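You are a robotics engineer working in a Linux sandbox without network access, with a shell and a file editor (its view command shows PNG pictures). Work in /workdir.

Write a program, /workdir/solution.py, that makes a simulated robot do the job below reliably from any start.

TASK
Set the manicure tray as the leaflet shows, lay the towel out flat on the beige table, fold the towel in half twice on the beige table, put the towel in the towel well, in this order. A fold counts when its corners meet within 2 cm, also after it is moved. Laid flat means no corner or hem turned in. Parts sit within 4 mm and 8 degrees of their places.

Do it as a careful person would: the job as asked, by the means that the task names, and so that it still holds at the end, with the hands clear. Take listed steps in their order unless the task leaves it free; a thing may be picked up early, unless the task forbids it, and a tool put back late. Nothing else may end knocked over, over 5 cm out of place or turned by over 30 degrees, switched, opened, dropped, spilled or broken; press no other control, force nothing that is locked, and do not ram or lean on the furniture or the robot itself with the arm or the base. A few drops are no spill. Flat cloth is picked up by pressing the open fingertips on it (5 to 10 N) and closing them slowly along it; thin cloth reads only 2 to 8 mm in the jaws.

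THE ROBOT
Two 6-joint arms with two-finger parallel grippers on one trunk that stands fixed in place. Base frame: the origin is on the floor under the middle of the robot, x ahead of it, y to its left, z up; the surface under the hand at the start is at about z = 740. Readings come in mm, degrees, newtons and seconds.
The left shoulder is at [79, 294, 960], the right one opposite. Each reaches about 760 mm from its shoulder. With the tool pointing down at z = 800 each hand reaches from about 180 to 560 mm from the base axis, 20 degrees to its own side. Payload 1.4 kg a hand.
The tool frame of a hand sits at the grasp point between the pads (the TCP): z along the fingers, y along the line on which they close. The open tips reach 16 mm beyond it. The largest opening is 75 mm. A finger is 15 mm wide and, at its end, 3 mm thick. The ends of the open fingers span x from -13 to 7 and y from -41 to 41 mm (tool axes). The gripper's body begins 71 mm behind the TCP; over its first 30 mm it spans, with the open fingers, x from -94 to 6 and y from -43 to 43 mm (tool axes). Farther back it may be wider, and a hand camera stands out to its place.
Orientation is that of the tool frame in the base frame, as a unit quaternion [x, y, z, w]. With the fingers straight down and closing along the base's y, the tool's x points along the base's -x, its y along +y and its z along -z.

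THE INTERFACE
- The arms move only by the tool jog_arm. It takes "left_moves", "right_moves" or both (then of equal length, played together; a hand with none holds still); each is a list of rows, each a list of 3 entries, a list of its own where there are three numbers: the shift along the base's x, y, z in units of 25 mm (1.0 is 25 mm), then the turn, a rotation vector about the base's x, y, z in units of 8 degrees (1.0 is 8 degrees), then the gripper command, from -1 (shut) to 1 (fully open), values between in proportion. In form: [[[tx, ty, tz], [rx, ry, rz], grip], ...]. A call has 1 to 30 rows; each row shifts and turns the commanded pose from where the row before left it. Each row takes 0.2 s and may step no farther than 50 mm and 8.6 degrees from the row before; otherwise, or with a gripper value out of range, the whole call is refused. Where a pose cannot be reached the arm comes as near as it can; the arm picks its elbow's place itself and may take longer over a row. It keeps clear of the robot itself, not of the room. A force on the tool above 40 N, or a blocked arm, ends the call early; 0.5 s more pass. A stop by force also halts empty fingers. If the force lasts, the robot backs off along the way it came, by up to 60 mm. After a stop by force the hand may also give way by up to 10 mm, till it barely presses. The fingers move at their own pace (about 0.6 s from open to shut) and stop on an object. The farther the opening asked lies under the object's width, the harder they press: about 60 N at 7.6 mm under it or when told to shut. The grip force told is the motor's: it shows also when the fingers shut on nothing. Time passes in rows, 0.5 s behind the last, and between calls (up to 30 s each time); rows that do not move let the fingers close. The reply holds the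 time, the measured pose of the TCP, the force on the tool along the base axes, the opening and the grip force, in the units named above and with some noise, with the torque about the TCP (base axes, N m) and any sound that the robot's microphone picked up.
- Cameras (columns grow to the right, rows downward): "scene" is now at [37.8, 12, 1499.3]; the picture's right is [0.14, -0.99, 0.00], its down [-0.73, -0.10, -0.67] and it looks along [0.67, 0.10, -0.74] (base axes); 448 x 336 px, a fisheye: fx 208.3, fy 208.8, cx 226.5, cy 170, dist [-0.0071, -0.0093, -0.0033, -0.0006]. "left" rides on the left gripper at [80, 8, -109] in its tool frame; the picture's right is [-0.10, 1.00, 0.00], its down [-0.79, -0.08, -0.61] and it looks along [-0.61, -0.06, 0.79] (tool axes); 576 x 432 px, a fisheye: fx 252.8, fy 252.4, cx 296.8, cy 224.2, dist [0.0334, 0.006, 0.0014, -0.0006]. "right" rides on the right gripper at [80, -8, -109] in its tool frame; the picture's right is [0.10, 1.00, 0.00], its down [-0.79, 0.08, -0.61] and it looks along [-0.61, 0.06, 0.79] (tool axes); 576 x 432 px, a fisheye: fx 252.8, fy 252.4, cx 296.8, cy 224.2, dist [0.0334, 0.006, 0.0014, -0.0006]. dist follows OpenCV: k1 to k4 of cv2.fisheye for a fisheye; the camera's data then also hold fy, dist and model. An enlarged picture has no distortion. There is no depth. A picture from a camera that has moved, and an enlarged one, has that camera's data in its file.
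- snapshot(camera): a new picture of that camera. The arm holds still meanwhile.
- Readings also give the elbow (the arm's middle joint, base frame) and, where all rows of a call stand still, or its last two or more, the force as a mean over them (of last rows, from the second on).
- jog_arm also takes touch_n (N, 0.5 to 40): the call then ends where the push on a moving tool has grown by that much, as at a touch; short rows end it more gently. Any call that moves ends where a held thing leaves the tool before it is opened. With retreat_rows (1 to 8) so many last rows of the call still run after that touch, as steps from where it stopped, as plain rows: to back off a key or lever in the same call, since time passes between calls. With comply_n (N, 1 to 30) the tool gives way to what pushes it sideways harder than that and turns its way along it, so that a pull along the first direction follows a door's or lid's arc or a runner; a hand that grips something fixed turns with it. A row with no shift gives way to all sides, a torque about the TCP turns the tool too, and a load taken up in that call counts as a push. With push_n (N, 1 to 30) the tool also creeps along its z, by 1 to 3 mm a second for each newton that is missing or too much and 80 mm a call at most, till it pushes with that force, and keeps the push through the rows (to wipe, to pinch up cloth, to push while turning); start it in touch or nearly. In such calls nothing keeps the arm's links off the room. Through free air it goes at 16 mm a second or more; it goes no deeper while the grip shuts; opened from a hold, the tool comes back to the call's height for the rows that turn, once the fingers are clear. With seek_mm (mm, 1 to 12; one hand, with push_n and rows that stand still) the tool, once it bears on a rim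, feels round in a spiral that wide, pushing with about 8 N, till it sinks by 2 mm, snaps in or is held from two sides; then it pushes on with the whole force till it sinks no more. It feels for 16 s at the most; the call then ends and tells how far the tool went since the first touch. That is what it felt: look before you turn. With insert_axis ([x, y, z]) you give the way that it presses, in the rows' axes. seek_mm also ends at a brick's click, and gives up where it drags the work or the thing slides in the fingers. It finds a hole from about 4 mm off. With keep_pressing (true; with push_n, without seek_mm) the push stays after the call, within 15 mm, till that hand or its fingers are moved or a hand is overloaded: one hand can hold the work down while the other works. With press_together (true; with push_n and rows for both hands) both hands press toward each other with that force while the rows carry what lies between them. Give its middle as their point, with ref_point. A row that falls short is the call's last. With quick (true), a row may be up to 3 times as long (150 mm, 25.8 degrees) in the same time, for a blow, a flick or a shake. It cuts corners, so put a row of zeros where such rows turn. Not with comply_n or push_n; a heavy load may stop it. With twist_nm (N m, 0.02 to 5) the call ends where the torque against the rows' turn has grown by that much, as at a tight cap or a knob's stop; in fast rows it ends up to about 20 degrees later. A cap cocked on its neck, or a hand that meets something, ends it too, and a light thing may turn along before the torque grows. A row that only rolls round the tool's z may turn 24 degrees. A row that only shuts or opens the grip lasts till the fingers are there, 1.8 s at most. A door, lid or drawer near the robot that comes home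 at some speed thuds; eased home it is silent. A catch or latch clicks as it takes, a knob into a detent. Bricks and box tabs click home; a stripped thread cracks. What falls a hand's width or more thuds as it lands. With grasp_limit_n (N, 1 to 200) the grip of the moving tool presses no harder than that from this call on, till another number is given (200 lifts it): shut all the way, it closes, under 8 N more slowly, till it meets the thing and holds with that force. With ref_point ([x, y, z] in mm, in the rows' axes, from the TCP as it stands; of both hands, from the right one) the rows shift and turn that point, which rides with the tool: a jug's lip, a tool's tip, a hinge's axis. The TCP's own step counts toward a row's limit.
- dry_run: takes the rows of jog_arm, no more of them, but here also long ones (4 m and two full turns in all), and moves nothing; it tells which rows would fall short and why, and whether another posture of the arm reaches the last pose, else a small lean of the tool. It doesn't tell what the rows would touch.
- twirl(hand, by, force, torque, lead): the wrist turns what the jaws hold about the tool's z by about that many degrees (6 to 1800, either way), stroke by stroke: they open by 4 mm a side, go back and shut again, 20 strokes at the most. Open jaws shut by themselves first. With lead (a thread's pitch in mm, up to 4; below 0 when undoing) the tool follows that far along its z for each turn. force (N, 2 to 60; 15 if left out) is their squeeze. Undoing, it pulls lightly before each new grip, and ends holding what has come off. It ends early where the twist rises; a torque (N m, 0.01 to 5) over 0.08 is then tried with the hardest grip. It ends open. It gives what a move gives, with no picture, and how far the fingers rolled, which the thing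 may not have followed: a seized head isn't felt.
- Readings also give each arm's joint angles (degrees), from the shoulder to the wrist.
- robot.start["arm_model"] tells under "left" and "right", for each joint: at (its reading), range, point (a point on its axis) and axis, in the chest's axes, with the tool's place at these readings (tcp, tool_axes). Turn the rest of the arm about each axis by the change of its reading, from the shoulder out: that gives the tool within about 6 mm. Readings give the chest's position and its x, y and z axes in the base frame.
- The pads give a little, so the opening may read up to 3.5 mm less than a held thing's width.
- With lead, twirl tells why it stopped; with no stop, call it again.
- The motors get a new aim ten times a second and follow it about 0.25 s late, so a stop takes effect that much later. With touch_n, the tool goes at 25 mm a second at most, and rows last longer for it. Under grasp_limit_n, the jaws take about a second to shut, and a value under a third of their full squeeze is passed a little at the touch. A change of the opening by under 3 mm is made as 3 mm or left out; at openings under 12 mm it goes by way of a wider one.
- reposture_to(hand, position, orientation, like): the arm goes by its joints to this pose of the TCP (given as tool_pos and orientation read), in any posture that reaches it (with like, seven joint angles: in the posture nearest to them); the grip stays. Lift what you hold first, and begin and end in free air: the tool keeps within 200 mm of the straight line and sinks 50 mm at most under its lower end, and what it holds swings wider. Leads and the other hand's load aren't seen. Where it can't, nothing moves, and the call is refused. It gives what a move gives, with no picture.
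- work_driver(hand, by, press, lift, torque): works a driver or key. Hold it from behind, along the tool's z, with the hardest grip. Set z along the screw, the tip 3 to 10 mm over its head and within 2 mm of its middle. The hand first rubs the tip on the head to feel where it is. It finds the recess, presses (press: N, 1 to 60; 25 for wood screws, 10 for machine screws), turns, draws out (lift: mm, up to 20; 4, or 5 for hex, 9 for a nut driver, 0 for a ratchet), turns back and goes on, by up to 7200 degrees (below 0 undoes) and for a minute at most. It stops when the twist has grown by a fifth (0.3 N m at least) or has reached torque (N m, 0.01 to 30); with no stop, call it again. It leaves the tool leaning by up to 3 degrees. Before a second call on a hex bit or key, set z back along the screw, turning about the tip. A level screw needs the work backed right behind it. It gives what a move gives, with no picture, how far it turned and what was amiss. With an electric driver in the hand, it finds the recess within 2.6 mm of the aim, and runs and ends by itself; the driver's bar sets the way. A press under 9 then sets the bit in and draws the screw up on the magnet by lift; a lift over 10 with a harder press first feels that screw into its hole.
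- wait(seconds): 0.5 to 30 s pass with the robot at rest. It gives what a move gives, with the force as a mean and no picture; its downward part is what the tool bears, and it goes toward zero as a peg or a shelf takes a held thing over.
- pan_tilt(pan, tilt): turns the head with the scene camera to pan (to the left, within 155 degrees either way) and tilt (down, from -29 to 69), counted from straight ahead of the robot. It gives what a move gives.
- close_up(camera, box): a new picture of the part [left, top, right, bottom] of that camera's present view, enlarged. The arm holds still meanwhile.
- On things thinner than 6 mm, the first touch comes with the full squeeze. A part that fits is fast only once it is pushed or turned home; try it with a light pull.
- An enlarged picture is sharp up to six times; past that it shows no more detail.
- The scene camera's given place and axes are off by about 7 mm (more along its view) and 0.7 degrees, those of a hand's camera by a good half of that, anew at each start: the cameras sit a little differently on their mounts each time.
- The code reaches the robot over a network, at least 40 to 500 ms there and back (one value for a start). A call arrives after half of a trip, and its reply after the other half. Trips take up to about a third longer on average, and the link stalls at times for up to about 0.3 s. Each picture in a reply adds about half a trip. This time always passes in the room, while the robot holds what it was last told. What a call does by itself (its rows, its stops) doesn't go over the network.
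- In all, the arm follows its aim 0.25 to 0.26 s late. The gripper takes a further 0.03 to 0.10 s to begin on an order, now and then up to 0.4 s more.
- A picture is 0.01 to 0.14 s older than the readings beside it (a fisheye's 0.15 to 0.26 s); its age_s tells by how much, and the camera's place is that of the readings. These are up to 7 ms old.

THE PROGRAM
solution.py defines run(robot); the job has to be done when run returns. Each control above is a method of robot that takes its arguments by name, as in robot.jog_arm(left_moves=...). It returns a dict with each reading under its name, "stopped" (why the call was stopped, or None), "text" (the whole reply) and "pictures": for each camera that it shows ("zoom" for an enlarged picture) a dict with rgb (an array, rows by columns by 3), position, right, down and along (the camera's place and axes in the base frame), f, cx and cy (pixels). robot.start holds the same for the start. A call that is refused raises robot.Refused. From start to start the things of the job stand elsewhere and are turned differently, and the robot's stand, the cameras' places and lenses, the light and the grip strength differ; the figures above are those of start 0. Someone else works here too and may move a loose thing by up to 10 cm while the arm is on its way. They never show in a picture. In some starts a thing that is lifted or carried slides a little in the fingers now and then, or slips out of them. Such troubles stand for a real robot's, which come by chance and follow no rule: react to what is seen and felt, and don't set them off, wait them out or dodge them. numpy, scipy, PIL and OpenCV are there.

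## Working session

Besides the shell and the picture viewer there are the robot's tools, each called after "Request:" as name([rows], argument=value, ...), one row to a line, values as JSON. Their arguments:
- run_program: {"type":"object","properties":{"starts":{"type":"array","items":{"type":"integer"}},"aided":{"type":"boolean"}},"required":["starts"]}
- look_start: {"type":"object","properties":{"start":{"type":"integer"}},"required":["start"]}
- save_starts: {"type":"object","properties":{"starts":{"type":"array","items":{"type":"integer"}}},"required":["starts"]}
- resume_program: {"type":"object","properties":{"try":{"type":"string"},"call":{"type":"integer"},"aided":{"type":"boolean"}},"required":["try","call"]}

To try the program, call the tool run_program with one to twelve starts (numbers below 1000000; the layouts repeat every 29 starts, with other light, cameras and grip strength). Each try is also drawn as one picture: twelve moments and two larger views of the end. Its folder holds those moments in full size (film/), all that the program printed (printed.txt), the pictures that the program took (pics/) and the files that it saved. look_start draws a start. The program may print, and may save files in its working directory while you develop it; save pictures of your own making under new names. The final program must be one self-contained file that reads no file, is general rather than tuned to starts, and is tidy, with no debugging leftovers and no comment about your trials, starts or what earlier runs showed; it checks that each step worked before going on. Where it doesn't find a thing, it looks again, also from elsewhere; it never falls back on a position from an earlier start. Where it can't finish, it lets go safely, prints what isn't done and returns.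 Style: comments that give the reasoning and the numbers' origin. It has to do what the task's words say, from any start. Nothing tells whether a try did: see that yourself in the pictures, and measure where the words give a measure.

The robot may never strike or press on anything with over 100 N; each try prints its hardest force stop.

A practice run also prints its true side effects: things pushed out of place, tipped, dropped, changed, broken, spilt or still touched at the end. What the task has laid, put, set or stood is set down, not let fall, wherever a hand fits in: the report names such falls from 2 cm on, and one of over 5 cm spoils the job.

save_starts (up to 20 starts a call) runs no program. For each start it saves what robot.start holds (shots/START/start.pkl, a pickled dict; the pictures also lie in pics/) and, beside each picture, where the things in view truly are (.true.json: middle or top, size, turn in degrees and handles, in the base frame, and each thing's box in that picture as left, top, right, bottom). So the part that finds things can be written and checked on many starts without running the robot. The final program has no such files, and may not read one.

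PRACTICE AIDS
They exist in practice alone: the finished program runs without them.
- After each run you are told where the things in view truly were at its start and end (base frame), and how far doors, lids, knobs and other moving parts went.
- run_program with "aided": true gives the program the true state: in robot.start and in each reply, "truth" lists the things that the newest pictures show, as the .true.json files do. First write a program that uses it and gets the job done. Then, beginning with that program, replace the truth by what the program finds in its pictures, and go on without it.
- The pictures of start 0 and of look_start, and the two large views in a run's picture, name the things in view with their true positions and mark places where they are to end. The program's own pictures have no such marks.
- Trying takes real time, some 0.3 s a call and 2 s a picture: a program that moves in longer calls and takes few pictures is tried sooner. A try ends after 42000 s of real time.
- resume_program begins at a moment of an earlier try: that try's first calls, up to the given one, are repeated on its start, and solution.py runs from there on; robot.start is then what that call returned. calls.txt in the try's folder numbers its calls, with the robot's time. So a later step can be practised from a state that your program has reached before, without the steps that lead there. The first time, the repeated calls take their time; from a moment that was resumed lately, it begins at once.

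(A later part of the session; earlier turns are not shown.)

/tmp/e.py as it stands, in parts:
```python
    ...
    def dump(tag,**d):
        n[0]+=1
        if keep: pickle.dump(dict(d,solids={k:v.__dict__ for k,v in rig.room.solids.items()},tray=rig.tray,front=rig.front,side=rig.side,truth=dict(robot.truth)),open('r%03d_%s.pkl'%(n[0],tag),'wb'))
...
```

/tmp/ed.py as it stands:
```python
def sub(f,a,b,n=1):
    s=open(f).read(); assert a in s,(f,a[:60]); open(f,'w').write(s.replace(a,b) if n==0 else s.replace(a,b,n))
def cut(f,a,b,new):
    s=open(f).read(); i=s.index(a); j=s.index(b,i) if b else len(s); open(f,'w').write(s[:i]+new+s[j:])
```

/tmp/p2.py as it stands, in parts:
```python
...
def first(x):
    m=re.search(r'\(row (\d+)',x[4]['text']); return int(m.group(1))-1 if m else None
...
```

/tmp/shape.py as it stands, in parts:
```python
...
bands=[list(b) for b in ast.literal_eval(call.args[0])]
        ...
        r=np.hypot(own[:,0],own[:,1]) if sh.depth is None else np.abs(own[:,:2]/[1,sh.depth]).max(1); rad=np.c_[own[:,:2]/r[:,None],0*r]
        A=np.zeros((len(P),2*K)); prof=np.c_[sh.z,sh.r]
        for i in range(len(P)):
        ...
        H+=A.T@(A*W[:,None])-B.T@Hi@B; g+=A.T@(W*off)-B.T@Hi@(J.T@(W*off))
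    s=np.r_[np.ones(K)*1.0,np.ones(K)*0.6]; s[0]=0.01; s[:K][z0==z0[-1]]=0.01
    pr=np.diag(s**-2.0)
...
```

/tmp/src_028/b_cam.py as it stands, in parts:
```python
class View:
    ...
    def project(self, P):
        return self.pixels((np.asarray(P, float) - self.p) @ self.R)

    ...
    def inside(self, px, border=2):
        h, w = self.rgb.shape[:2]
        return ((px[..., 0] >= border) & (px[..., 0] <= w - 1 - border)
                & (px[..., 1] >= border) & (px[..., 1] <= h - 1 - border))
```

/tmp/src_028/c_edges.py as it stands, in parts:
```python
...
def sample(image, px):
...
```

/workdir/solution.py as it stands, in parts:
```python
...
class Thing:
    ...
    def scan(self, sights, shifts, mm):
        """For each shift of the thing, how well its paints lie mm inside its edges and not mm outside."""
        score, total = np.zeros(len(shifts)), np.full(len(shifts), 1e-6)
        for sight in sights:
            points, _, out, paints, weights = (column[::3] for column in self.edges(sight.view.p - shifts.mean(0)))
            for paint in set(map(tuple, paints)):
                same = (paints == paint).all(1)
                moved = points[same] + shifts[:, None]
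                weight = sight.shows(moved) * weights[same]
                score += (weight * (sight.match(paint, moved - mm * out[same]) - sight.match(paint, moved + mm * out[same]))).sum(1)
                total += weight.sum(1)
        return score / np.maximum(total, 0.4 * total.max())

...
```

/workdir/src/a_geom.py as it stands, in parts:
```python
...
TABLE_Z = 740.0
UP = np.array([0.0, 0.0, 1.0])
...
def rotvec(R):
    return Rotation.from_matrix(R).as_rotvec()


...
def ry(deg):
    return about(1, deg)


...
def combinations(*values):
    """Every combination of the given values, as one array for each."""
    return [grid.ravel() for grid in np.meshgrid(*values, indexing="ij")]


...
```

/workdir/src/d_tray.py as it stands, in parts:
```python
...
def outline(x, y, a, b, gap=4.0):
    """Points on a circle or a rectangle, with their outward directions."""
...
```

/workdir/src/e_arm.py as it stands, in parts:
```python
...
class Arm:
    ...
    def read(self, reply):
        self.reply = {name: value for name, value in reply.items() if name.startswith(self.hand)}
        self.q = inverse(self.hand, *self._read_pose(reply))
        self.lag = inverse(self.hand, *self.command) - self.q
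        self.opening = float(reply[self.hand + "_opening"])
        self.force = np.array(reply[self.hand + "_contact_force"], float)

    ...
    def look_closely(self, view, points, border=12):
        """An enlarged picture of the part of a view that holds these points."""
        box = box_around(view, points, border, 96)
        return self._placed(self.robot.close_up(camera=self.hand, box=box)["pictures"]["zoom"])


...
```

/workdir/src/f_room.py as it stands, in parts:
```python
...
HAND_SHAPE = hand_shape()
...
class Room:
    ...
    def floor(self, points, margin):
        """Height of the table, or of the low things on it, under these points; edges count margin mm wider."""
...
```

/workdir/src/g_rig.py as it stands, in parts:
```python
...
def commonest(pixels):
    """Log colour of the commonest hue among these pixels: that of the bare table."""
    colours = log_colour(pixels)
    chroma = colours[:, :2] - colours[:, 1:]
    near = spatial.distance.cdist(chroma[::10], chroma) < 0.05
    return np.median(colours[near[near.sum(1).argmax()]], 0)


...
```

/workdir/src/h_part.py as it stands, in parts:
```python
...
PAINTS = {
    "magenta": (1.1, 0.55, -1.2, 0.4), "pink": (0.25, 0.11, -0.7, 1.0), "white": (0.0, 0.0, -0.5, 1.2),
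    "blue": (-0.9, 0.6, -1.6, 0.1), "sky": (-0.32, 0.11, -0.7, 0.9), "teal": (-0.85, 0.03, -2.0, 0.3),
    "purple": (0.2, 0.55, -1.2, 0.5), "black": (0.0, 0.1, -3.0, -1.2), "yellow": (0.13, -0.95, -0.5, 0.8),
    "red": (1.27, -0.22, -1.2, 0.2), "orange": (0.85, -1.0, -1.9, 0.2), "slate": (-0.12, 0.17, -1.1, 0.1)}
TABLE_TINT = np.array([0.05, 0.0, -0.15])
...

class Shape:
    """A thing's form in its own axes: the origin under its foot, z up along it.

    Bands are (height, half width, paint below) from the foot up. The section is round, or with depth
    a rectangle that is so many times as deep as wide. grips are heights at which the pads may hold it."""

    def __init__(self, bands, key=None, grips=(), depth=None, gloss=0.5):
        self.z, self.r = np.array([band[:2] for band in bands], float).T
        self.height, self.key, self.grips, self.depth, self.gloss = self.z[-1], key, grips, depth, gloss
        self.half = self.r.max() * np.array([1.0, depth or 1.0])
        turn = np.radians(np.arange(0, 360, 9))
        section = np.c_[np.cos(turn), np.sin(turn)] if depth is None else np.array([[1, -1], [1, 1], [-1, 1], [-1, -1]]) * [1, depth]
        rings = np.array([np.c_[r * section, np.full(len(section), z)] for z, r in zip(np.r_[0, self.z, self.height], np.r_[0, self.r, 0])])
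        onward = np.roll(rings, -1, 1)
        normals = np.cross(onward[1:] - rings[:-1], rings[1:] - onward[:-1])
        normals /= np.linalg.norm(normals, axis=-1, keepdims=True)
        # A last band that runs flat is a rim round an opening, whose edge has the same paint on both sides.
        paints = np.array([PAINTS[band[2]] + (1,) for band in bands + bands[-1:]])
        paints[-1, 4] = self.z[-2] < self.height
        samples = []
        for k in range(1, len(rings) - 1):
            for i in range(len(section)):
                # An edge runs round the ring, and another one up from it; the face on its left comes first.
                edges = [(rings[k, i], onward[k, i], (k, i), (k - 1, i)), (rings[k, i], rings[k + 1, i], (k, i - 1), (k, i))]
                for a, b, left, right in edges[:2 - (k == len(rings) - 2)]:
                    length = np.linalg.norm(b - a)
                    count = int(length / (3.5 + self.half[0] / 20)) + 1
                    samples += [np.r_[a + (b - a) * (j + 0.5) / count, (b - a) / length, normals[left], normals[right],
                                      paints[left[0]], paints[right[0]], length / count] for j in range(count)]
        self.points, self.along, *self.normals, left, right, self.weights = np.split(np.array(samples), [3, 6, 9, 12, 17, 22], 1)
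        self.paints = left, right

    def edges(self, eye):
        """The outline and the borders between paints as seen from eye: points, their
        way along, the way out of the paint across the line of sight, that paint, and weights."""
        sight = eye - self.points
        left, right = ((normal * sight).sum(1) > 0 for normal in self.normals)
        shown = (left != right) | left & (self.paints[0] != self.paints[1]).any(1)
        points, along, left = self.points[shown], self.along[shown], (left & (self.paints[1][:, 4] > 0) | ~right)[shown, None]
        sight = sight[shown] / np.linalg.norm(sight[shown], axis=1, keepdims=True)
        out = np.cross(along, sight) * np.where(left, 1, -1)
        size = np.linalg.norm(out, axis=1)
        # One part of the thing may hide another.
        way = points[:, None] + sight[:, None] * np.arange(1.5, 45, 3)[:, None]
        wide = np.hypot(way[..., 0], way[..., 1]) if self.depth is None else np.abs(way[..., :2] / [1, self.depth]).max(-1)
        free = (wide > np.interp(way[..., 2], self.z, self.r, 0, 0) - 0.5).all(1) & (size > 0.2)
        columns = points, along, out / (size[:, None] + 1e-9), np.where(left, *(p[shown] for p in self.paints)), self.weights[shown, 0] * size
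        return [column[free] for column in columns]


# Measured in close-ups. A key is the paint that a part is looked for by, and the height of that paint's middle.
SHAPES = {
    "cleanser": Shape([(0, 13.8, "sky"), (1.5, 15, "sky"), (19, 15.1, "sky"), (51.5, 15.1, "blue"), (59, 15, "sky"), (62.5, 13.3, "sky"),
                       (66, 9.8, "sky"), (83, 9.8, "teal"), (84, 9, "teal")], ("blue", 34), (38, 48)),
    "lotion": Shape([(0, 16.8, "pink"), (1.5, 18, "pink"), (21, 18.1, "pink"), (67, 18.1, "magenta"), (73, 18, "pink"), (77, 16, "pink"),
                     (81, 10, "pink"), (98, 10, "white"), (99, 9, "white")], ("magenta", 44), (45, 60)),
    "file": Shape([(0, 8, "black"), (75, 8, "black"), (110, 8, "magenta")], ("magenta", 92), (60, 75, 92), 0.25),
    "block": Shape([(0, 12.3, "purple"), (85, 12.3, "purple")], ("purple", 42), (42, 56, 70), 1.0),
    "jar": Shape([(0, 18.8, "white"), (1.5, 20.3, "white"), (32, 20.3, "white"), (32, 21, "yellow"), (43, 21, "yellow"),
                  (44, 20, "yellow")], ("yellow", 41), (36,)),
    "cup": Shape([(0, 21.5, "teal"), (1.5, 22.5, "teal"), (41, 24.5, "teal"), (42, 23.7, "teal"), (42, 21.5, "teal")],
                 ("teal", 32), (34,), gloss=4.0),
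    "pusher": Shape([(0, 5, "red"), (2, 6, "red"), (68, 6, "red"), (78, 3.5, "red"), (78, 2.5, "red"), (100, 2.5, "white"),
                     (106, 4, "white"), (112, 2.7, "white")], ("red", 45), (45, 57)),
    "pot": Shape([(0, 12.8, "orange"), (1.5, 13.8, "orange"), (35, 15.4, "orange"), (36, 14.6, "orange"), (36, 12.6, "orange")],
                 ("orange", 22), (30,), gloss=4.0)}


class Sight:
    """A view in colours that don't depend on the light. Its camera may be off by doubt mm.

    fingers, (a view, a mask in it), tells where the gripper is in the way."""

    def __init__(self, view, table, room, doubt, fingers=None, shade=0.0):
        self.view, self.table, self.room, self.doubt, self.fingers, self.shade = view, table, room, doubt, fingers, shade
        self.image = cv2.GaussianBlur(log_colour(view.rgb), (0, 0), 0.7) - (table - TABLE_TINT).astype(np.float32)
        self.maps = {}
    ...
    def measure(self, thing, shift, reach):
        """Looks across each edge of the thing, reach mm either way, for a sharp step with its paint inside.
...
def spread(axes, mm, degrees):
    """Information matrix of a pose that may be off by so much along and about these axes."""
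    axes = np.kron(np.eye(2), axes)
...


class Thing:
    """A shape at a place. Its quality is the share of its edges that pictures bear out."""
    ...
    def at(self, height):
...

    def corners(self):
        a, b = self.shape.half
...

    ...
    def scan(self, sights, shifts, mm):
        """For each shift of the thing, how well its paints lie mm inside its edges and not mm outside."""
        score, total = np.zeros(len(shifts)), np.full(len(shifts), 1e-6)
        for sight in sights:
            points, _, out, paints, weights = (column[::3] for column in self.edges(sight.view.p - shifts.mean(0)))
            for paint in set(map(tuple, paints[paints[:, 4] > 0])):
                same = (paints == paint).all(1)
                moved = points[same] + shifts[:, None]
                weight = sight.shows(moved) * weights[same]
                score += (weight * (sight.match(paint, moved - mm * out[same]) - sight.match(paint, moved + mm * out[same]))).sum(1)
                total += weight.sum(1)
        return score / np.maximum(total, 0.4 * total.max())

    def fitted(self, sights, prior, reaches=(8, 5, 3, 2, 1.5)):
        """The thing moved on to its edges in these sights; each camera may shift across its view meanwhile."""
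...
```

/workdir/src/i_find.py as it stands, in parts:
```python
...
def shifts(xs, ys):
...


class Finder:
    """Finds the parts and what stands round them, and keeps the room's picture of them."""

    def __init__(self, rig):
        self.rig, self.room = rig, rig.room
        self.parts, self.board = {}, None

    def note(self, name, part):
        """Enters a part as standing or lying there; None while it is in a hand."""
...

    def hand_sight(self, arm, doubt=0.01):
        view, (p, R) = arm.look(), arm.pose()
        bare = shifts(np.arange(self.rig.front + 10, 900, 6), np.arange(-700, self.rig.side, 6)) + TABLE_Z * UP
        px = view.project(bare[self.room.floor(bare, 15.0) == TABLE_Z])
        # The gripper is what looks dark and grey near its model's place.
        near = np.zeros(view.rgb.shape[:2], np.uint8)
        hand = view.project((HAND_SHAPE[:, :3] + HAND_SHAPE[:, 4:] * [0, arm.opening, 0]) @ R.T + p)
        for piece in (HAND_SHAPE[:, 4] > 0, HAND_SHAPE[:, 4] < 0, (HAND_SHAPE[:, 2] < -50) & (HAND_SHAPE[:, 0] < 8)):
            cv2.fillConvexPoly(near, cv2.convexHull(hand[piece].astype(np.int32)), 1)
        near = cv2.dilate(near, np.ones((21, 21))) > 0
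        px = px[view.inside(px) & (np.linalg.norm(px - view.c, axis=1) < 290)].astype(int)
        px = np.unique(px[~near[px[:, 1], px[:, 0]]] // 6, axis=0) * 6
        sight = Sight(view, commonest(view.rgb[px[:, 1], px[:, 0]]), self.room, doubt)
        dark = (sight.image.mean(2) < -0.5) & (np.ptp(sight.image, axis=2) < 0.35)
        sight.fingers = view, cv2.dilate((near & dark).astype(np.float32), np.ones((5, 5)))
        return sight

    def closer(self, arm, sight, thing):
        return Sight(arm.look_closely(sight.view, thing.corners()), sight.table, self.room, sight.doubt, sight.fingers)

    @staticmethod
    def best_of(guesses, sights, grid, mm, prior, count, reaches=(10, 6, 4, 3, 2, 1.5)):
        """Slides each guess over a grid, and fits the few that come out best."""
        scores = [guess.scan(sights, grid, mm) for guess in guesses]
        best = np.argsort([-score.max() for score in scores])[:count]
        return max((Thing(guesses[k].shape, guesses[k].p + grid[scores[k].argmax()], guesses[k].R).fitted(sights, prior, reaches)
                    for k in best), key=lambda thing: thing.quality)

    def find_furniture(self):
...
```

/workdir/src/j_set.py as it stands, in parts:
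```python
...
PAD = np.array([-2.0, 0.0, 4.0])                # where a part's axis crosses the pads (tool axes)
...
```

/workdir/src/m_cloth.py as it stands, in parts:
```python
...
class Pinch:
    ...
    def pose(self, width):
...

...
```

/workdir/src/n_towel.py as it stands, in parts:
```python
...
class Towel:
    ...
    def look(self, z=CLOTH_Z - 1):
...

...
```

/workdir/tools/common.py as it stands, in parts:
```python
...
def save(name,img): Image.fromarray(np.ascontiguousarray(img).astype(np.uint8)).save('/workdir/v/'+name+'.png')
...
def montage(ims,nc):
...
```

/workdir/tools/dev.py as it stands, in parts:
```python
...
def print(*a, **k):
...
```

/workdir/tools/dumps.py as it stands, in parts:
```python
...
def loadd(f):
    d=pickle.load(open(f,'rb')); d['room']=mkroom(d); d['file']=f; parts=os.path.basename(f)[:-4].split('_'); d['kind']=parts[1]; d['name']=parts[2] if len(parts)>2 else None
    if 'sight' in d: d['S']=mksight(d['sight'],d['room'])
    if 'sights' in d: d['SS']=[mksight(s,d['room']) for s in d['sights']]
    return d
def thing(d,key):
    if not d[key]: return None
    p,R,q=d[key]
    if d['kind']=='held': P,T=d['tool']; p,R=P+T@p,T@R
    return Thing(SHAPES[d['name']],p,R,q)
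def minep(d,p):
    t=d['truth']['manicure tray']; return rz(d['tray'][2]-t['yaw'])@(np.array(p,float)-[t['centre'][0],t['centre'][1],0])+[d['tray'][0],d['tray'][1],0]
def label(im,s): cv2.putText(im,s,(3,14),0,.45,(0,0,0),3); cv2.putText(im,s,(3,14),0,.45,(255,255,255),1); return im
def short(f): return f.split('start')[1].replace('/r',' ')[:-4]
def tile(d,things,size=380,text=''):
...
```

View /workdir/v/m.png

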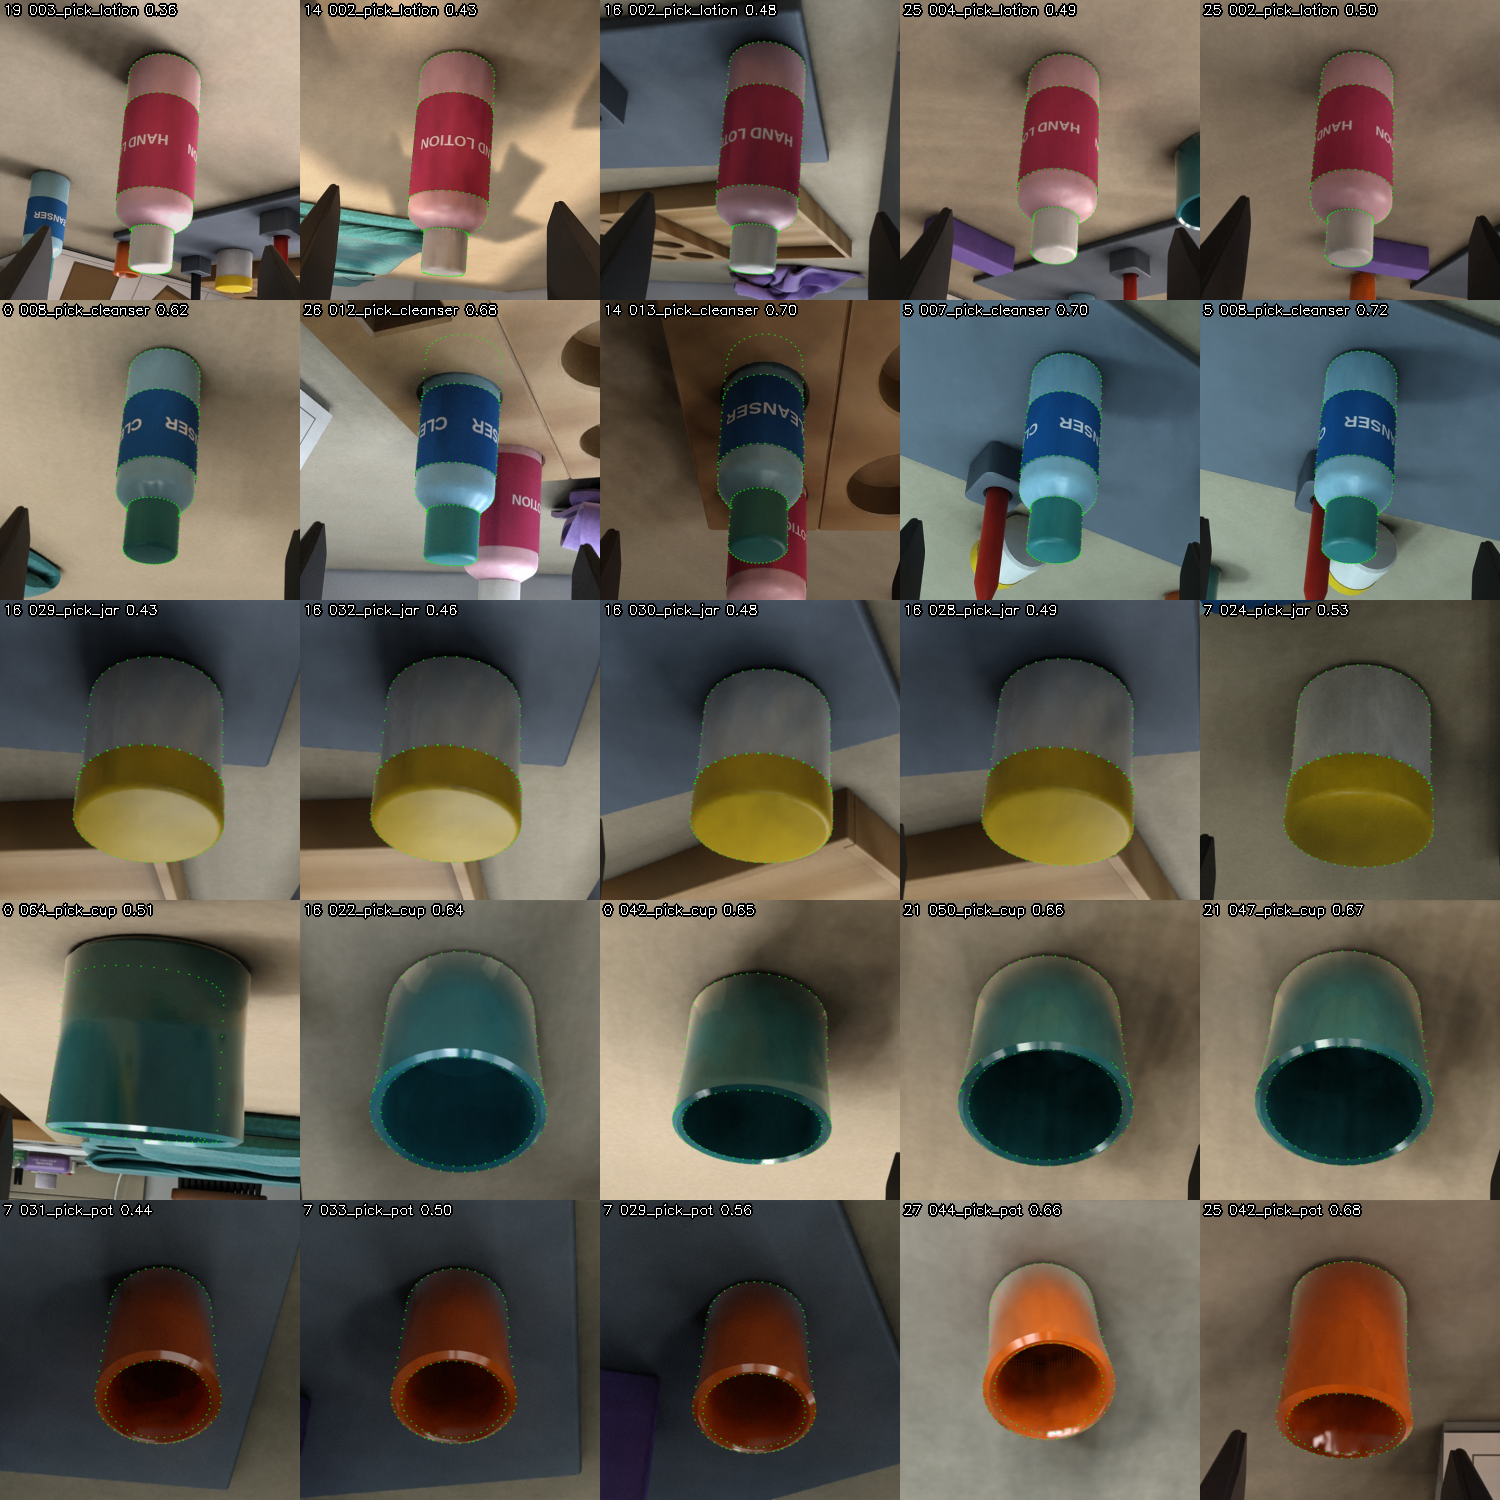

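```bash
cd /workdir && python - <<'E'
exec(open('/tmp/ed.py').read())
cut('src/h_part.py','SHAPES = {','class Sight','''SHAPES = {
    "cleanser": Shape([(0, 13.9, "sky"), (1, 15.1, "sky"), (21, 15.4, "sky"), (51.6, 15.4, "blue"), (59, 15, "sky"), (62, 13.1, "sky"),
                       (65.5, 10.1, "sky"), (82.8, 10.1, "teal"), (84, 8.8, "teal")], ("blue", 36), (38, 48)),
    "lotion": Shape([(0, 16.7, "pink"), (1.4, 18.1, "pink"), (21.5, 18.4, "pink"), (66.8, 18.4, "magenta"), (73.4, 18, "pink"),
                     (76.4, 16.1, "pink"), (80.9, 10.1, "pink"), (97.5, 10.1, "white"), (99, 9, "white")], ("magenta", 44), (45, 60)),
    "file": Shape([(0, 8, "black"), (75, 8, "black"), (110, 8, "magenta")], ("magenta", 92), (60, 75, 92), 0.25),
    "block": Shape([(0, 12.5, "purple"), (85, 12.5, "purple")], ("purple", 42), (42, 56, 70), 1.0),
    "jar": Shape([(0, 18.7, "white"), (1.5, 20.3, "white"), (31.7, 20.6, "white"), (31.7, 21, "yellow"), (42.8, 21, "yellow"),
                  (44, 20.1, "yellow")], ("yellow", 41), (36,)),
    "cup": Shape([(0, 21.4, "teal"), (1.5, 22.7, "teal"), (42, 24.3, "teal"), (42, 21.5, "teal")], ("teal", 32), (34,), gloss=4.0),
    "pusher": Shape([(0, 5, "red"), (2, 6.1, "red"), (68.4, 6.1, "red"), (78.6, 3.1, "red"), (78.6, 2.5, "red"), (100, 2.7, "white"),
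                     (106.5, 4.2, "white"), (112, 2.5, "white")], ("red", 45), (45, 57)),
    "pot": Shape([(0, 12.9, "orange"), (1, 13.7, "orange"), (36, 15.2, "orange"), (36, 13.1, "orange")], ("orange", 22), (30,), gloss=4.0)}


''')
E
cat > /tmp/held.py <<'E'
exec(open('/workdir/tools/dumps.py').read())
np.set_printoptions(precision=1,suppress=True)
import multiprocessing
cv2.setNumThreads(1)
def seqs():
    for r in sorted(glob.glob('runs/046_start*')):
        fs=sorted(glob.glob(r+'/r*.pkl'))
        for a,b,c in zip(fs,fs[1:],fs[2:]):
            if '_pick_' in a and '_held_' in b and '_held_' in c and not any(k in b for k in('14/r034','t0/r019')): yield b,c
def prior(R,part):
    a=part.R[:,2]; axes=np.c_[np.cross(R[:,1],a),R[:,1],a]; u,_,v=np.linalg.svd(axes); return spread(u@v,(1.5,1.0,4),(1.0,3,1.0))
def one(bc):
    out=[]; ref=None; ims=[]
    for f in bc:
        d=loadd(f); d['S'].shade=1.5; P,T=d['tool']; n=d['name']
        if ref is None: g=thing(d,'guess'); ref=((g.p-P)@T,T.T@g.R); ref0=ref
        g=Thing(SHAPES[n],P+T@ref[0],T@ref[1]); t=g.fitted([d['S']],prior(T,g),(3,2,1.5,1.5)); ref=((t.p-P)@T,T.T@t.R)
        worst=(0,0,0); pad=P+T@PAD
        for ang in range(-30,31,10):
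            for sl in (-10,-5,0,5,10):
                turn=T@ry(ang)@T.T; h=Thing(t.shape,pad+turn@(t.at(sl)-pad),turn@t.R); h=h.fitted([d['S']],prior(T,h)/4,(5,3,2,1.5))
                if np.linalg.norm((h.p-t.p)[:2])>3: worst=max(worst,(round(h.quality,2),round(np.linalg.norm((h.p-t.p)[:2])),round(np.degrees(rotvec(h.R@t.R.T))@T[:,1])))
        out.append('q %.2f foot %s pitch %.0f wrong %s'%(t.quality,t.p-g.p,np.degrees(rotvec(t.R@g.R.T))@T[:,1],tuple(map(float,worst)))); ims.append(tile(d,[(t,(0,255,0))],300,'%.2f'%t.quality))
    return n,short(bc[0]).replace('_held','')+' '+' | '.join(out),ims
with multiprocessing.Pool(2) as p: R=sorted(p.map(one,list(seqs())),key=lambda r:r[0])
for r in R: print(r[1])
pickle.dump(R,open('/tmp/held.pkl','wb'))
E
time OMP_NUM_THREADS=1 python /tmp/held.py
```

```text
0 009_cleanser q 0.52 foot [ 0.5  0.2 -0.1] pitch -0 wrong (0.23, 11.0, -18.0) | q 0.37 foot [ 0.1  0.1 -0.1] pitch 0 wrong (0.27, 11.0, -17.0)
14 009_cleanser q 0.69 foot [ 0.1 -0.8 -0.2] pitch -0 wrong (0.34, 3.0, -7.0) | q 0.69 foot [ 0.1  0.1 -0.2] pitch 0 wrong (0.37, 5.0, 7.0)
14 014_cleanser q 0.75 foot [-0.2 -1.6  0.1] pitch 1 wrong (0.32, 7.0, 13.0) | q 0.70 foot [ 0.  -0.4  0.3] pitch 0 wrong (0.47, 6.0, 11.0)
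19 013_cleanser q 0.63 foot [1.  0.2 0.1] pitch -1 wrong (0.31, 14.0, -17.0) | q 0.56 foot [ 0.1  0.2 -0.2] pitch 0 wrong (0.32, 18.0, 24.0)
2 009_cleanser q 0.68 foot [0.3 0.2 0.5] pitch -0 wrong (0.32, 11.0, -24.0) | q 0.37 foot [-0.   0.1 -2.7] pitch -0 wrong (0.25, 5.0, -11.0)
21 034_cleanser q 0.60 foot [-0.2 -0.2 -0. ] pitch 0 wrong (0.33, 8.0, 19.0) | q 0.63 foot [-0.1 -0.1 -0.1] pitch 0 wrong (0.3, 20.0, 28.0)
25 015_cleanser q 0.73 foot [-0.4 -0.1 -0.2] pitch 1 wrong (0.42, 7.0, -14.0) | q 0.65 foot [ 0.2 -0.3 -0.1] pitch 0 wrong (0.4, 8.0, 13.0)
26 008_cleanser q 0.70 foot [-0.2  0.5 -2.2] pitch -0 wrong (0.31, 30.0, 38.0) | q 0.50 foot [0.2 0.5 0.1] pitch -0 wrong (0.44, 3.0, -5.0)
26 013_cleanser q 0.37 foot [-0.9 -1.5 -0.1] pitch 2 wrong (0.3, 8.0, 14.0) | q 0.38 foot [-0.3 -0.8  0.1] pitch 1 wrong (0.35, 7.0, 12.0)
5 010_cleanser q 0.54 foot [-0.3 -0.5 -0.3] pitch 0 wrong (0.29, 18.0, -33.0) | q 0.69 foot [ 0.1 -0.2 -0.3] pitch 0 wrong (0.47, 4.0, 10.0)
0 044_cup q 0.45 foot [ 0.2 -1.4  0.9] pitch -4 wrong (0.45, 11.0, 21.0) | q 0.60 foot [-1.3  0.2 -0.1] pitch 3 wrong (0.6, 11.0, 2.0)
0 055_cup q 0.54 foot [ 0.1 -0.   0.3] pitch -0 wrong (0.53, 3.0, -3.0) | q 0.62 foot [-0.5  0.2  0.4] pitch -0 wrong (0.51, 15.0, 23.0)
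16 023_cup q 0.58 foot [ 1.3  0.1 -0.7] pitch -5 wrong (0.53, 4.0, -2.0) | q 0.58 foot [-0.2 -0.2  0.2] pitch -0 wrong (0.47, 7.0, -3.0)
19 027_cup q 0.72 foot [ 0.1 -1.6  1.8] pitch 1 wrong (0.55, 5.0, -6.0) | q 0.75 foot [-2.   0.   1.3] pitch 2 wrong (0.49, 6.0, -9.0)
2 046_cup q 0.56 foot [ 0.6 -0.2 -0.9] pitch -2 wrong (0.51, 7.0, -8.0) | q 0.59 foot [-0.3  1.1  0.3] pitch 2 wrong (0.47, 4.0, -5.0)
25 028_cup q 0.70 foot [-0.1  0.   0.7] pitch -1 wrong (0.53, 5.0, 5.0) | q 0.59 foot [-0.1 -0.6  0.3] pitch 0 wrong (0.47, 14.0, 26.0)
27 016_cup q 0.79 foot [-0.2  1.   1. ] pitch -0 wrong (0.6, 5.0, -5.0) | q 0.68 foot [-0.2  0.6 -0.6] pitch 1 wrong (0.56, 8.0, 6.0)
5 029_cup q 0.49 foot [ 1.3 -2.   1.1] pitch -8 wrong (0.55, 3.0, -3.0) | q 0.62 foot [-0.3  0.3  0. ] pitch -1 wrong (0.47, 5.0, -6.0)
7 020_cup q 0.75 foot [0.2 1.2 1.3] pitch 1 wrong (0.57, 7.0, 11.0) | q 0.78 foot [-0.6  0.6  0.1] pitch 0 wrong (0.63, 7.0, -6.0)
14 022_file q 0.44 foot [0.1 0.1 0.2] pitch 0 wrong (0.49, 8.0, 10.0) | q 0.48 foot [-0.1  0.2  0.1] pitch -0 wrong (0.52, 24.0, 29.0)
14 029_file q 0.36 foot [0.4 0.4 0.3] pitch -0 wrong (0.43, 19.0, 21.0) | q 0.33 foot [-0.  -0.4 -0.1] pitch 1 wrong (0.42, 24.0, 28.0)
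16 011_file q 0.82 foot [-0.   0.4  0.7] pitch -0 wrong (0.76, 4.0, -4.0) | q 0.69 foot [-0.1  0.   0.2] pitch 0 wrong (0.64, 5.0, -5.0)
19 021_file q 0.57 foot [-0.5  0.9  0.8] pitch -1 wrong (0.73, 24.0, -29.0) | q 0.72 foot [-0.2 -0.2 -0.3] pitch 0 wrong (0.73, 8.0, -6.0)
2 017_file q 0.81 foot [-0.9 -0.3 -0.8] pitch 0 wrong (0.84, 12.0, -7.0) | q 0.80 foot [-0.3  0.1 -0.9] pitch 0 wrong (0.83, 12.0, -8.0)
2 041_file q 0.44 foot [ 0.4 -0.8 -0. ] pitch 0 wrong (0.44, 6.0, -1.0) | q 0.23 foot [0. 0. 0.] pitch -0 wrong (0.33, 11.0, 8.0)
21 042_file q 0.78 foot [-0.3  0.8  0.8] pitch -1 wrong (0.97, 24.0, -29.0) | q 0.40 foot [-0.3  0.2 -0.3] pitch 0 wrong (0.5, 11.0, 11.0)
25 024_file q 0.78 foot [-0.8  0.3 -0.2] pitch 0 wrong (0.72, 6.0, -3.0) | q 0.76 foot [ 0.1  0.2 -0.1] pitch -0 wrong (0.61, 4.0, 5.0)
26 021_file q 0.73 foot [-0.5 -0.1  0.6] pitch 0 wrong (0.73, 5.0, -6.0) | q 0.82 foot [0. 0. 0.] pitch -0 wrong (0.75, 5.0, -5.0)
27 011_file q 0.71 foot [-4.  -0.2 -0.5] pitch 3 wrong (0.75, 8.0, -8.0) | q 0.56 foot [-0.1 -0.5  0.4] pitch 0 wrong (0.59, 4.0, -5.0)
5 018_file q 0.90 foot [ 0.4  0.2 -0.4] pitch 0 wrong (0.88, 9.0, -8.0) | q 0.77 foot [ 0.3 -0.1  0.2] pitch -0 wrong (0.78, 9.0, -9.0)
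7 013_file q 0.73 foot [-0.5  0.5  0. ] pitch -0 wrong (0.77, 11.0, -9.0) | q 0.67 foot [-0.4  0.1 -0.7] pitch 0 wrong (0.82, 12.0, -9.0)
21 053_jar q 0.59 foot [ 0.6  0.3 -1.1] pitch 0 wrong (0.39, 10.0, 19.0) | q 0.35 foot [-0.1 -0.1  0.2] pitch 0 wrong (0.32, 3.0, 3.0)
25 033_jar q 0.59 foot [-0.4 -0.1  0.7] pitch 1 wrong (0.36, 13.0, 19.0) | q 0.35 foot [0.  0.1 0. ] pitch 0 wrong (0.39, 14.0, 19.0)
27 026_jar q 0.58 foot [0.3 0.2 0.1] pitch 0 wrong (0.29, 6.0, -11.0) | q 0.48 foot [ 0.1 -0.  -0.1] pitch 0 wrong (0.29, 5.0, 12.0)
27 039_jar q 0.62 foot [-0.4  0.5 -0.7] pitch 1 wrong (0.28, 6.0, -11.0) | q 0.44 foot [-0.1  0.1  0.1] pitch -0 wrong (0.24, 6.0, 14.0)
5 042_jar q 0.61 foot [-0.4 -0.  -1.9] pitch -2 wrong (0.42, 5.0, 18.0) | q 0.30 foot [ 0.  -0.4 -0.3] pitch 0 wrong (0.37, 4.0, 7.0)
7 025_jar q 0.65 foot [ 0.1  0.6 -0.4] pitch 1 wrong (0.35, 11.0, 15.0) | q 0.46 foot [-0.   0.1 -0. ] pitch 0 wrong (0.33, 6.0, 13.0)
14 003_lotion q 0.38 foot [ 0.7 -1.6  0.1] pitch -1 wrong (0.26, 11.0, -17.0) | q 0.33 foot [ 0.6  0.1 -0.3] pitch -0 wrong (0.26, 4.0, 11.0)
16 003_lotion q 0.37 foot [-0.1  1.7 -0.5] pitch -1 wrong (0.27, 8.0, -8.0) | q 0.38 foot [ 0.3  0.8 -0.2] pitch -0 wrong (0.28, 7.0, 12.0)
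19 004_lotion q 0.32 foot [1.4 1.3 0. ] pitch -1 wrong (0.26, 9.0, -9.0) | q 0.33 foot [ 2.   0.4 -4.3] pitch -1 wrong (0.27, 9.0, -7.0)
2 004_lotion q 0.71 foot [0.7 0.  0.3] pitch 0 wrong (0.3, 6.0, -9.0) | q 0.62 foot [-0.4  0.2 -1.3] pitch 0 wrong (0.27, 8.0, -15.0)
21 003_lotion q 0.51 foot [ 1.1  0.6 -0.3] pitch -1 wrong (0.3, 9.0, 15.0) | q 0.47 foot [-0.1  0.1 -0.1] pitch 0 wrong (0.23, 7.0, -8.0)
25 005_lotion q 0.42 foot [ 0.5  1.  -0.8] pitch -1 wrong (0.27, 8.0, -13.0) | q 0.41 foot [-0.2  0.4 -0.5] pitch 0 wrong (0.32, 6.0, 11.0)
26 003_lotion q 0.38 foot [0.8 1.2 0.5] pitch -1 wrong (0.25, 8.0, -10.0) | q 0.37 foot [ 0.4  0.9 -0. ] pitch -1 wrong (0.33, 4.0, -4.0)
27 003_lotion q 0.38 foot [ 0.9  0.7 -0.1] pitch -1 wrong (0.24, 9.0, 11.0) | q 0.50 foot [-0.1  0.4 -0.3] pitch 0 wrong (0.25, 7.0, -11.0)
5 003_lotion q 0.55 foot [ 1.5 -0.6 -0.6] pitch -1 wrong (0.27, 7.0, -12.0) | q 0.51 foot [ 0.2 -0.2 -0.3] pitch 0 wrong (0.26, 7.0, -13.0)
7 003_lotion q 0.46 foot [ 0.5  0.8 -1.1] pitch -0 wrong (0.26, 6.0, -12.0) | q 0.42 foot [ 0.1  0.3 -0.4] pitch 0 wrong (0.24, 7.0, -13.0)
16 034_pot q 0.65 foot [0.8 0.3 0.2] pitch -0 wrong (0.59, 5.0, 17.0) | q 0.65 foot [-0.1  0.3 -0.4] pitch 0 wrong (0.59, 8.0, 23.0)
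25 039_pot q 0.69 foot [-0.7  0.6  0.4] pitch -0 wrong (0.71, 6.0, 8.0) | q 0.71 foot [-0.4  0.1  0.3] pitch -0 wrong (0.69, 5.0, 8.0)
27 045_pot q 0.59 foot [-0.9  3.4  0.1] pitch 7 wrong (0.49, 5.0, 20.0) | q 0.66 foot [ 0.5 -0.5  0.3] pitch 1 wrong (0.58, 6.0, 4.0)
5 047_pot q 0.79 foot [0.1 0.1 0.8] pitch -0 wrong (0.68, 4.0, 6.0) | q 0.72 foot [0.7 1.1 0. ] pitch -3 wrong (0.65, 4.0, 7.0)
real	0m20.693s
user	0m36.547s
sys	0m0.427s
```

```bash
cd /workdir && cat > /tmp/hv.py <<'E'
exec(open('/workdir/tools/dumps.py').read())
ims=[]
for k in sys.argv[2:]:
    s,n,*g=k.split('_'); f=glob.glob('runs/%s_start%s/r%s_*'%(os.environ.get('B','046'),s,n))[0]; d=loadd(f); S=d['S']; S.shade=1.5*(d['kind']=='held'); t=thing(d,'guess'); T=d['tool'][1]
    t=t.fitted([S],spread(T,(2,1,3),(1,3,1)),(3,2,1.5,1.5)); P,out,off,clear,w=S.measure(t,np.zeros(3),1.5)
    im=(255*(S.view.rgb/255.)**0.6).astype(np.uint8)
    for p,q,c in zip(S.view.project(P),S.view.project(P+off[:,None]*out),clear):
        cv2.circle(im,tuple((p*16).astype(int).tolist()),14,(0,0,255),-1,cv2.LINE_AA,4); cv2.circle(im,tuple((q*16).astype(int).tolist()),20,(int(255*(1-c)),int(255*c),0),-1,cv2.LINE_AA,4)
    ims.append(label(cv2.resize(im,(500,500),interpolation=cv2.INTER_AREA),k+' %.2f'%t.quality))
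save('m',montage(ims,int(sys.argv[1])))
E
python /tmp/hv.py 3 14_003 19_004 26_013 25_033 0_044 26_021
```

```text
(no output)
```

View /workdir/v/m.png

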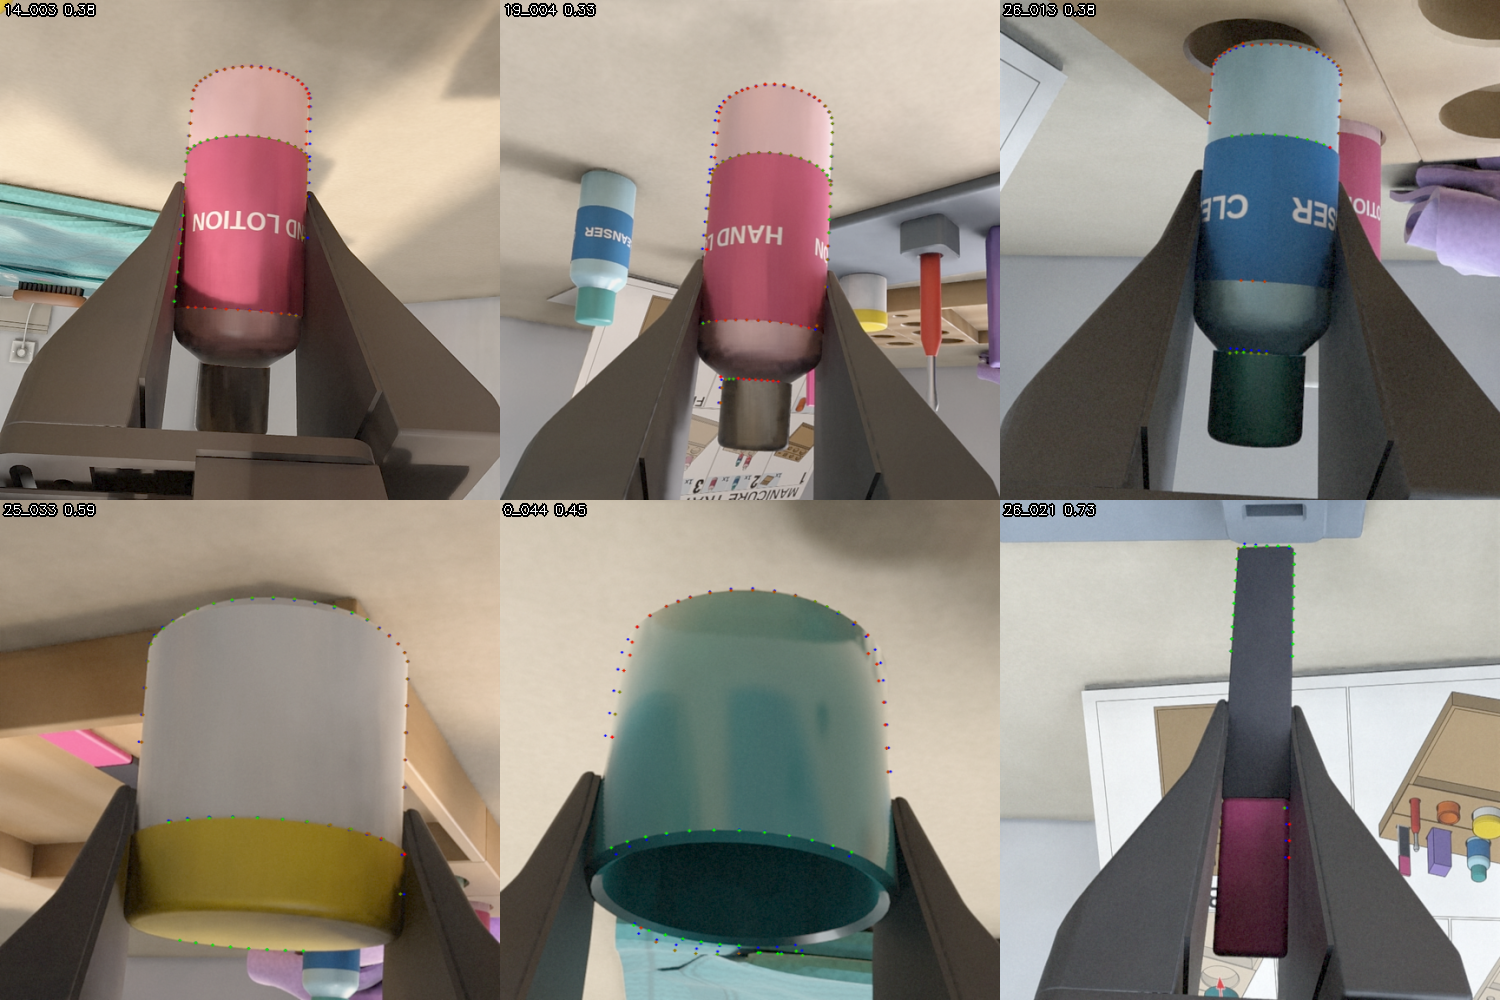

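```bash
cd /workdir && python - <<'E'
exec(open('/tmp/ed.py').read())
f='src/h_part.py'
cut(f,'class Shape:','# Measured in close-ups.','''class Shape:
    """A thing's form in its own axes: the origin under its foot, z up along it.

    Bands are (height, half width, paint below) from the foot up; over a cup's lip they go down again. The
    section is round, or with depth a rectangle that is so many times as deep as wide. grips are heights
    at which the pads may hold it. A glossy side mirrors the table for so many mm from its outline."""

    def __init__(self, bands, key=None, grips=(), depth=None, gloss=0.5):
        z, r = np.array([band[:2] for band in bands], float).T
        self.height, self.key, self.grips, self.depth, self.gloss = z.max(), key, grips, depth, gloss
        self.half = r.max() * np.array([1.0, depth or 1.0])
        hollow = z[-1] < self.height
        self.profile = (z[:-2], r[:-2]) if hollow else (z, r)
        turn = np.radians(np.arange(0, 360, 9))
        section = np.c_[np.cos(turn), np.sin(turn)] if depth is None else np.array([[1, -1], [1, 1], [-1, 1], [-1, -1]]) * [1, depth]
        rings = np.array([np.c_[b * section, np.full(len(section), a)] for a, b in zip(np.r_[0, z, z[-1] - 300 * hollow], np.r_[0, r, 0])])
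        onward = np.roll(rings, -1, 1)
        normals = np.cross(onward[1:] - rings[:-1], rings[1:] - onward[:-1])
        normals /= np.linalg.norm(normals, axis=-1, keepdims=True)
        names = [band[2] for band in bands] + [bands[0 if hollow else -1][2]]
        samples = []
        for k in range(1, len(rings) - 1):
            for i in range(len(section)):
                # An edge runs round the ring, and another one up from it; the face on its left comes first.
                edges = [(rings[k, i], onward[k, i], (k, i), (k - 1, i)), (rings[k, i], rings[k + 1, i], (k, i - 1), (k, i))]
                for a, b, left, right in edges[:2 - (k == len(rings) - 2)]:
                    length = np.linalg.norm(b - a)
                    count = int(length / (3.5 + self.half[0] / 20)) + 1
                    # The edges of a lip have the same hue on both sides.
                    apart = not (hollow and k >= len(z) - 2)
                    samples += [np.r_[a + (b - a) * (j + 0.5) / count, (b - a) / length, normals[left], normals[right],
                                      PAINTS[names[left[0]]], apart, PAINTS[names[right[0]]], apart, length / count] for j in range(count)]
        self.points, self.along, *self.normals, left, right, self.weights = np.split(np.array(samples), [3, 6, 9, 12, 17, 22], 1)
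        self.paints = left, right

    def edges(self, eye):
        """The outline and the borders between paints as seen from eye: points, their way along, the way out of
        the paint across the line of sight, that paint with whether another hue lies beyond, and weights."""
        sight = eye - self.points
        left, right = ((normal * sight).sum(1) > 0 for normal in self.normals)
        shown = (left != right) | left & (self.paints[0] != self.paints[1]).any(1)
        points, along, left = self.points[shown], self.along[shown], left[shown, None]
        sight = sight[shown] / np.linalg.norm(sight[shown], axis=1, keepdims=True)
        out = np.cross(along, sight) * np.where(left, 1, -1)
        size = np.linalg.norm(out, axis=1)
        # One part of the thing may hide another.
        way = points[:, None] + sight[:, None] * np.arange(1.5, 45, 3)[:, None]
        wide = np.hypot(way[..., 0], way[..., 1]) if self.depth is None else np.abs(way[..., :2] / [1, self.depth]).max(-1)
        free = (wide > np.interp(way[..., 2], *self.profile, 0, 0) - 0.5).all(1) & (size > 0.2)
        columns = points, along, out / (size[:, None] + 1e-9), np.where(left, *(p[shown] for p in self.paints)), self.weights[shown, 0] * size
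        return [column[free] for column in columns]


''')
sub(f,'''Shape([(0, 21.4, "teal"), (1.5, 22.7, "teal"), (42, 24.3, "teal"), (42, 21.5, "teal")], ("teal", 32)''','''Shape([(0, 21.4, "teal"), (1.5, 22.7, "teal"), (40.8, 24.4, "teal"), (42, 23, "teal lip"), (40.8, 21.6, "teal lip")],
                 ("teal", 32)''')
sub(f,'''Shape([(0, 12.9, "orange"), (1, 13.7, "orange"), (36, 15.2, "orange"), (36, 13.1, "orange")], ("orange", 22)''','''Shape([(0, 12.9, "orange"), (1, 13.7, "orange"), (35, 15.4, "orange"), (36, 14.2, "orange lip"), (35, 13, "orange lip")],
                 ("orange", 22)''')
sub(f,'''"slate": (-0.12, 0.17, -1.1, 0.1)}''','''"slate": (-0.12, 0.17, -1.1, 0.1),
    "teal lip": (-0.7, 0.03, -1.8, 0.6), "orange lip": (0.8, -0.9, -1.6, 0.6)}''')
sub(f,"for paint in set(map(tuple, paints[paints[:, 4] > 0])):","for paint in set(map(tuple, paints)):")
f='src/i_find.py'
cut(f,'    def hand_sight(','    @staticmethod','''    def hand_sight(self, arm, doubt=0.01):
        view = arm.look()
        fingers = finger_mask(view, arm.pose(), arm.opening, len(arm.load) > 0)
        bare = shifts(np.arange(self.rig.front + 10, 900, 6), np.arange(-700, self.rig.side, 6)) + TABLE_Z * UP
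        px = view.project(bare[self.room.floor(bare, 15.0) == TABLE_Z])
        px = px[view.inside(px) & (np.linalg.norm(px - view.c, axis=1) < 290) & (sample(fingers, px) == 0)]
        px = np.unique(px.astype(int) // 6, axis=0) * 6
        return Sight(view, commonest(view.rgb[px[:, 1], px[:, 0]]), self.room, doubt, (view, fingers), 1.5 * (len(arm.load) > 0))

    def closer(self, arm, sight, thing):
        return Sight(arm.look_closely(sight.view, thing.corners()), sight.table, self.room, sight.doubt, sight.fingers, sight.shade)

''')
sub(f,'class Finder:','''def finger_mask(view, pose, opening, holding):
    """Where the gripper hides things from its own camera. What it holds is hidden by the fingers' fronts alone."""
    mask = np.zeros(view.rgb.shape[:2], np.float32)
    x, y, z, _, side = HAND_SHAPE.T
    points = np.c_[x + 1, y + side * opening, z]
    rail = np.transpose(combinations([-90, 9], np.arange(-60, 61, 20), [-100, -60]))
    for piece in [points[(side == s) & ((x > 5) | (not holding))] for s in (-0.5, 0.5)] + [rail]:
        cv2.fillConvexPoly(mask, cv2.convexHull(view.project(piece @ pose[1].T + pose[0]).round().astype(np.int32)), 1.0)
    return mask if holding else cv2.dilate(mask, np.ones((7, 7)))


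class Finder:''')
f='tools/dumps.py'
sub(f,"    if 'sights' in d:","""    if d['kind']=='held':
        v=d['S'].fingers[0]; d['S'].fingers=v,finger_mask(v,d['tool'],d['opening'],True); d['S'].shade=1.5
    if 'sights' in d:""")
f='/tmp/shape.py'
sub(f,"prof=np.c_[sh.z,sh.r]","prof=np.c_[z0+x[:K],r0+x[K:]]"); sub(f,"s[:K][z0==z0[-1]]=0.01","s[:K][z0==z0.max()]=0.01")
E
for n in cup pot; do python /tmp/shape.py $n; done; sed -i 's/^    for p,q,c in zip(S.view/    if S.fingers: g=np.dstack(np.meshgrid(np.arange(576.),np.arange(576.))); im[sample(S.fingers[1],S.fingers[0].project(S.view.p+S.view.rays(g)))>.1,0]=120\n&/' /tmp/hv.py; python /tmp/hv.py 3 14_003 19_004 27_045 25_033 0_044 14_022
```

```text
17
q [0.5  0.69 0.7  0.71]
q [0.49 0.7  0.71 0.72]
cup [((-0.0), (21.6)), ((0.4), (22.6)), ((41.0), (24.4)), ((42.0), (22.9)), ((40.9), (21.5))]
12
q [0.56 0.6  0.64 0.67]
q [0.54 0.57 0.63 0.68]
pot [((-0.0), (13.0)), ((0.5), (13.6)), ((35.1), (15.5)), ((36.0), (14.5)), ((35.0), (13.0))]
```

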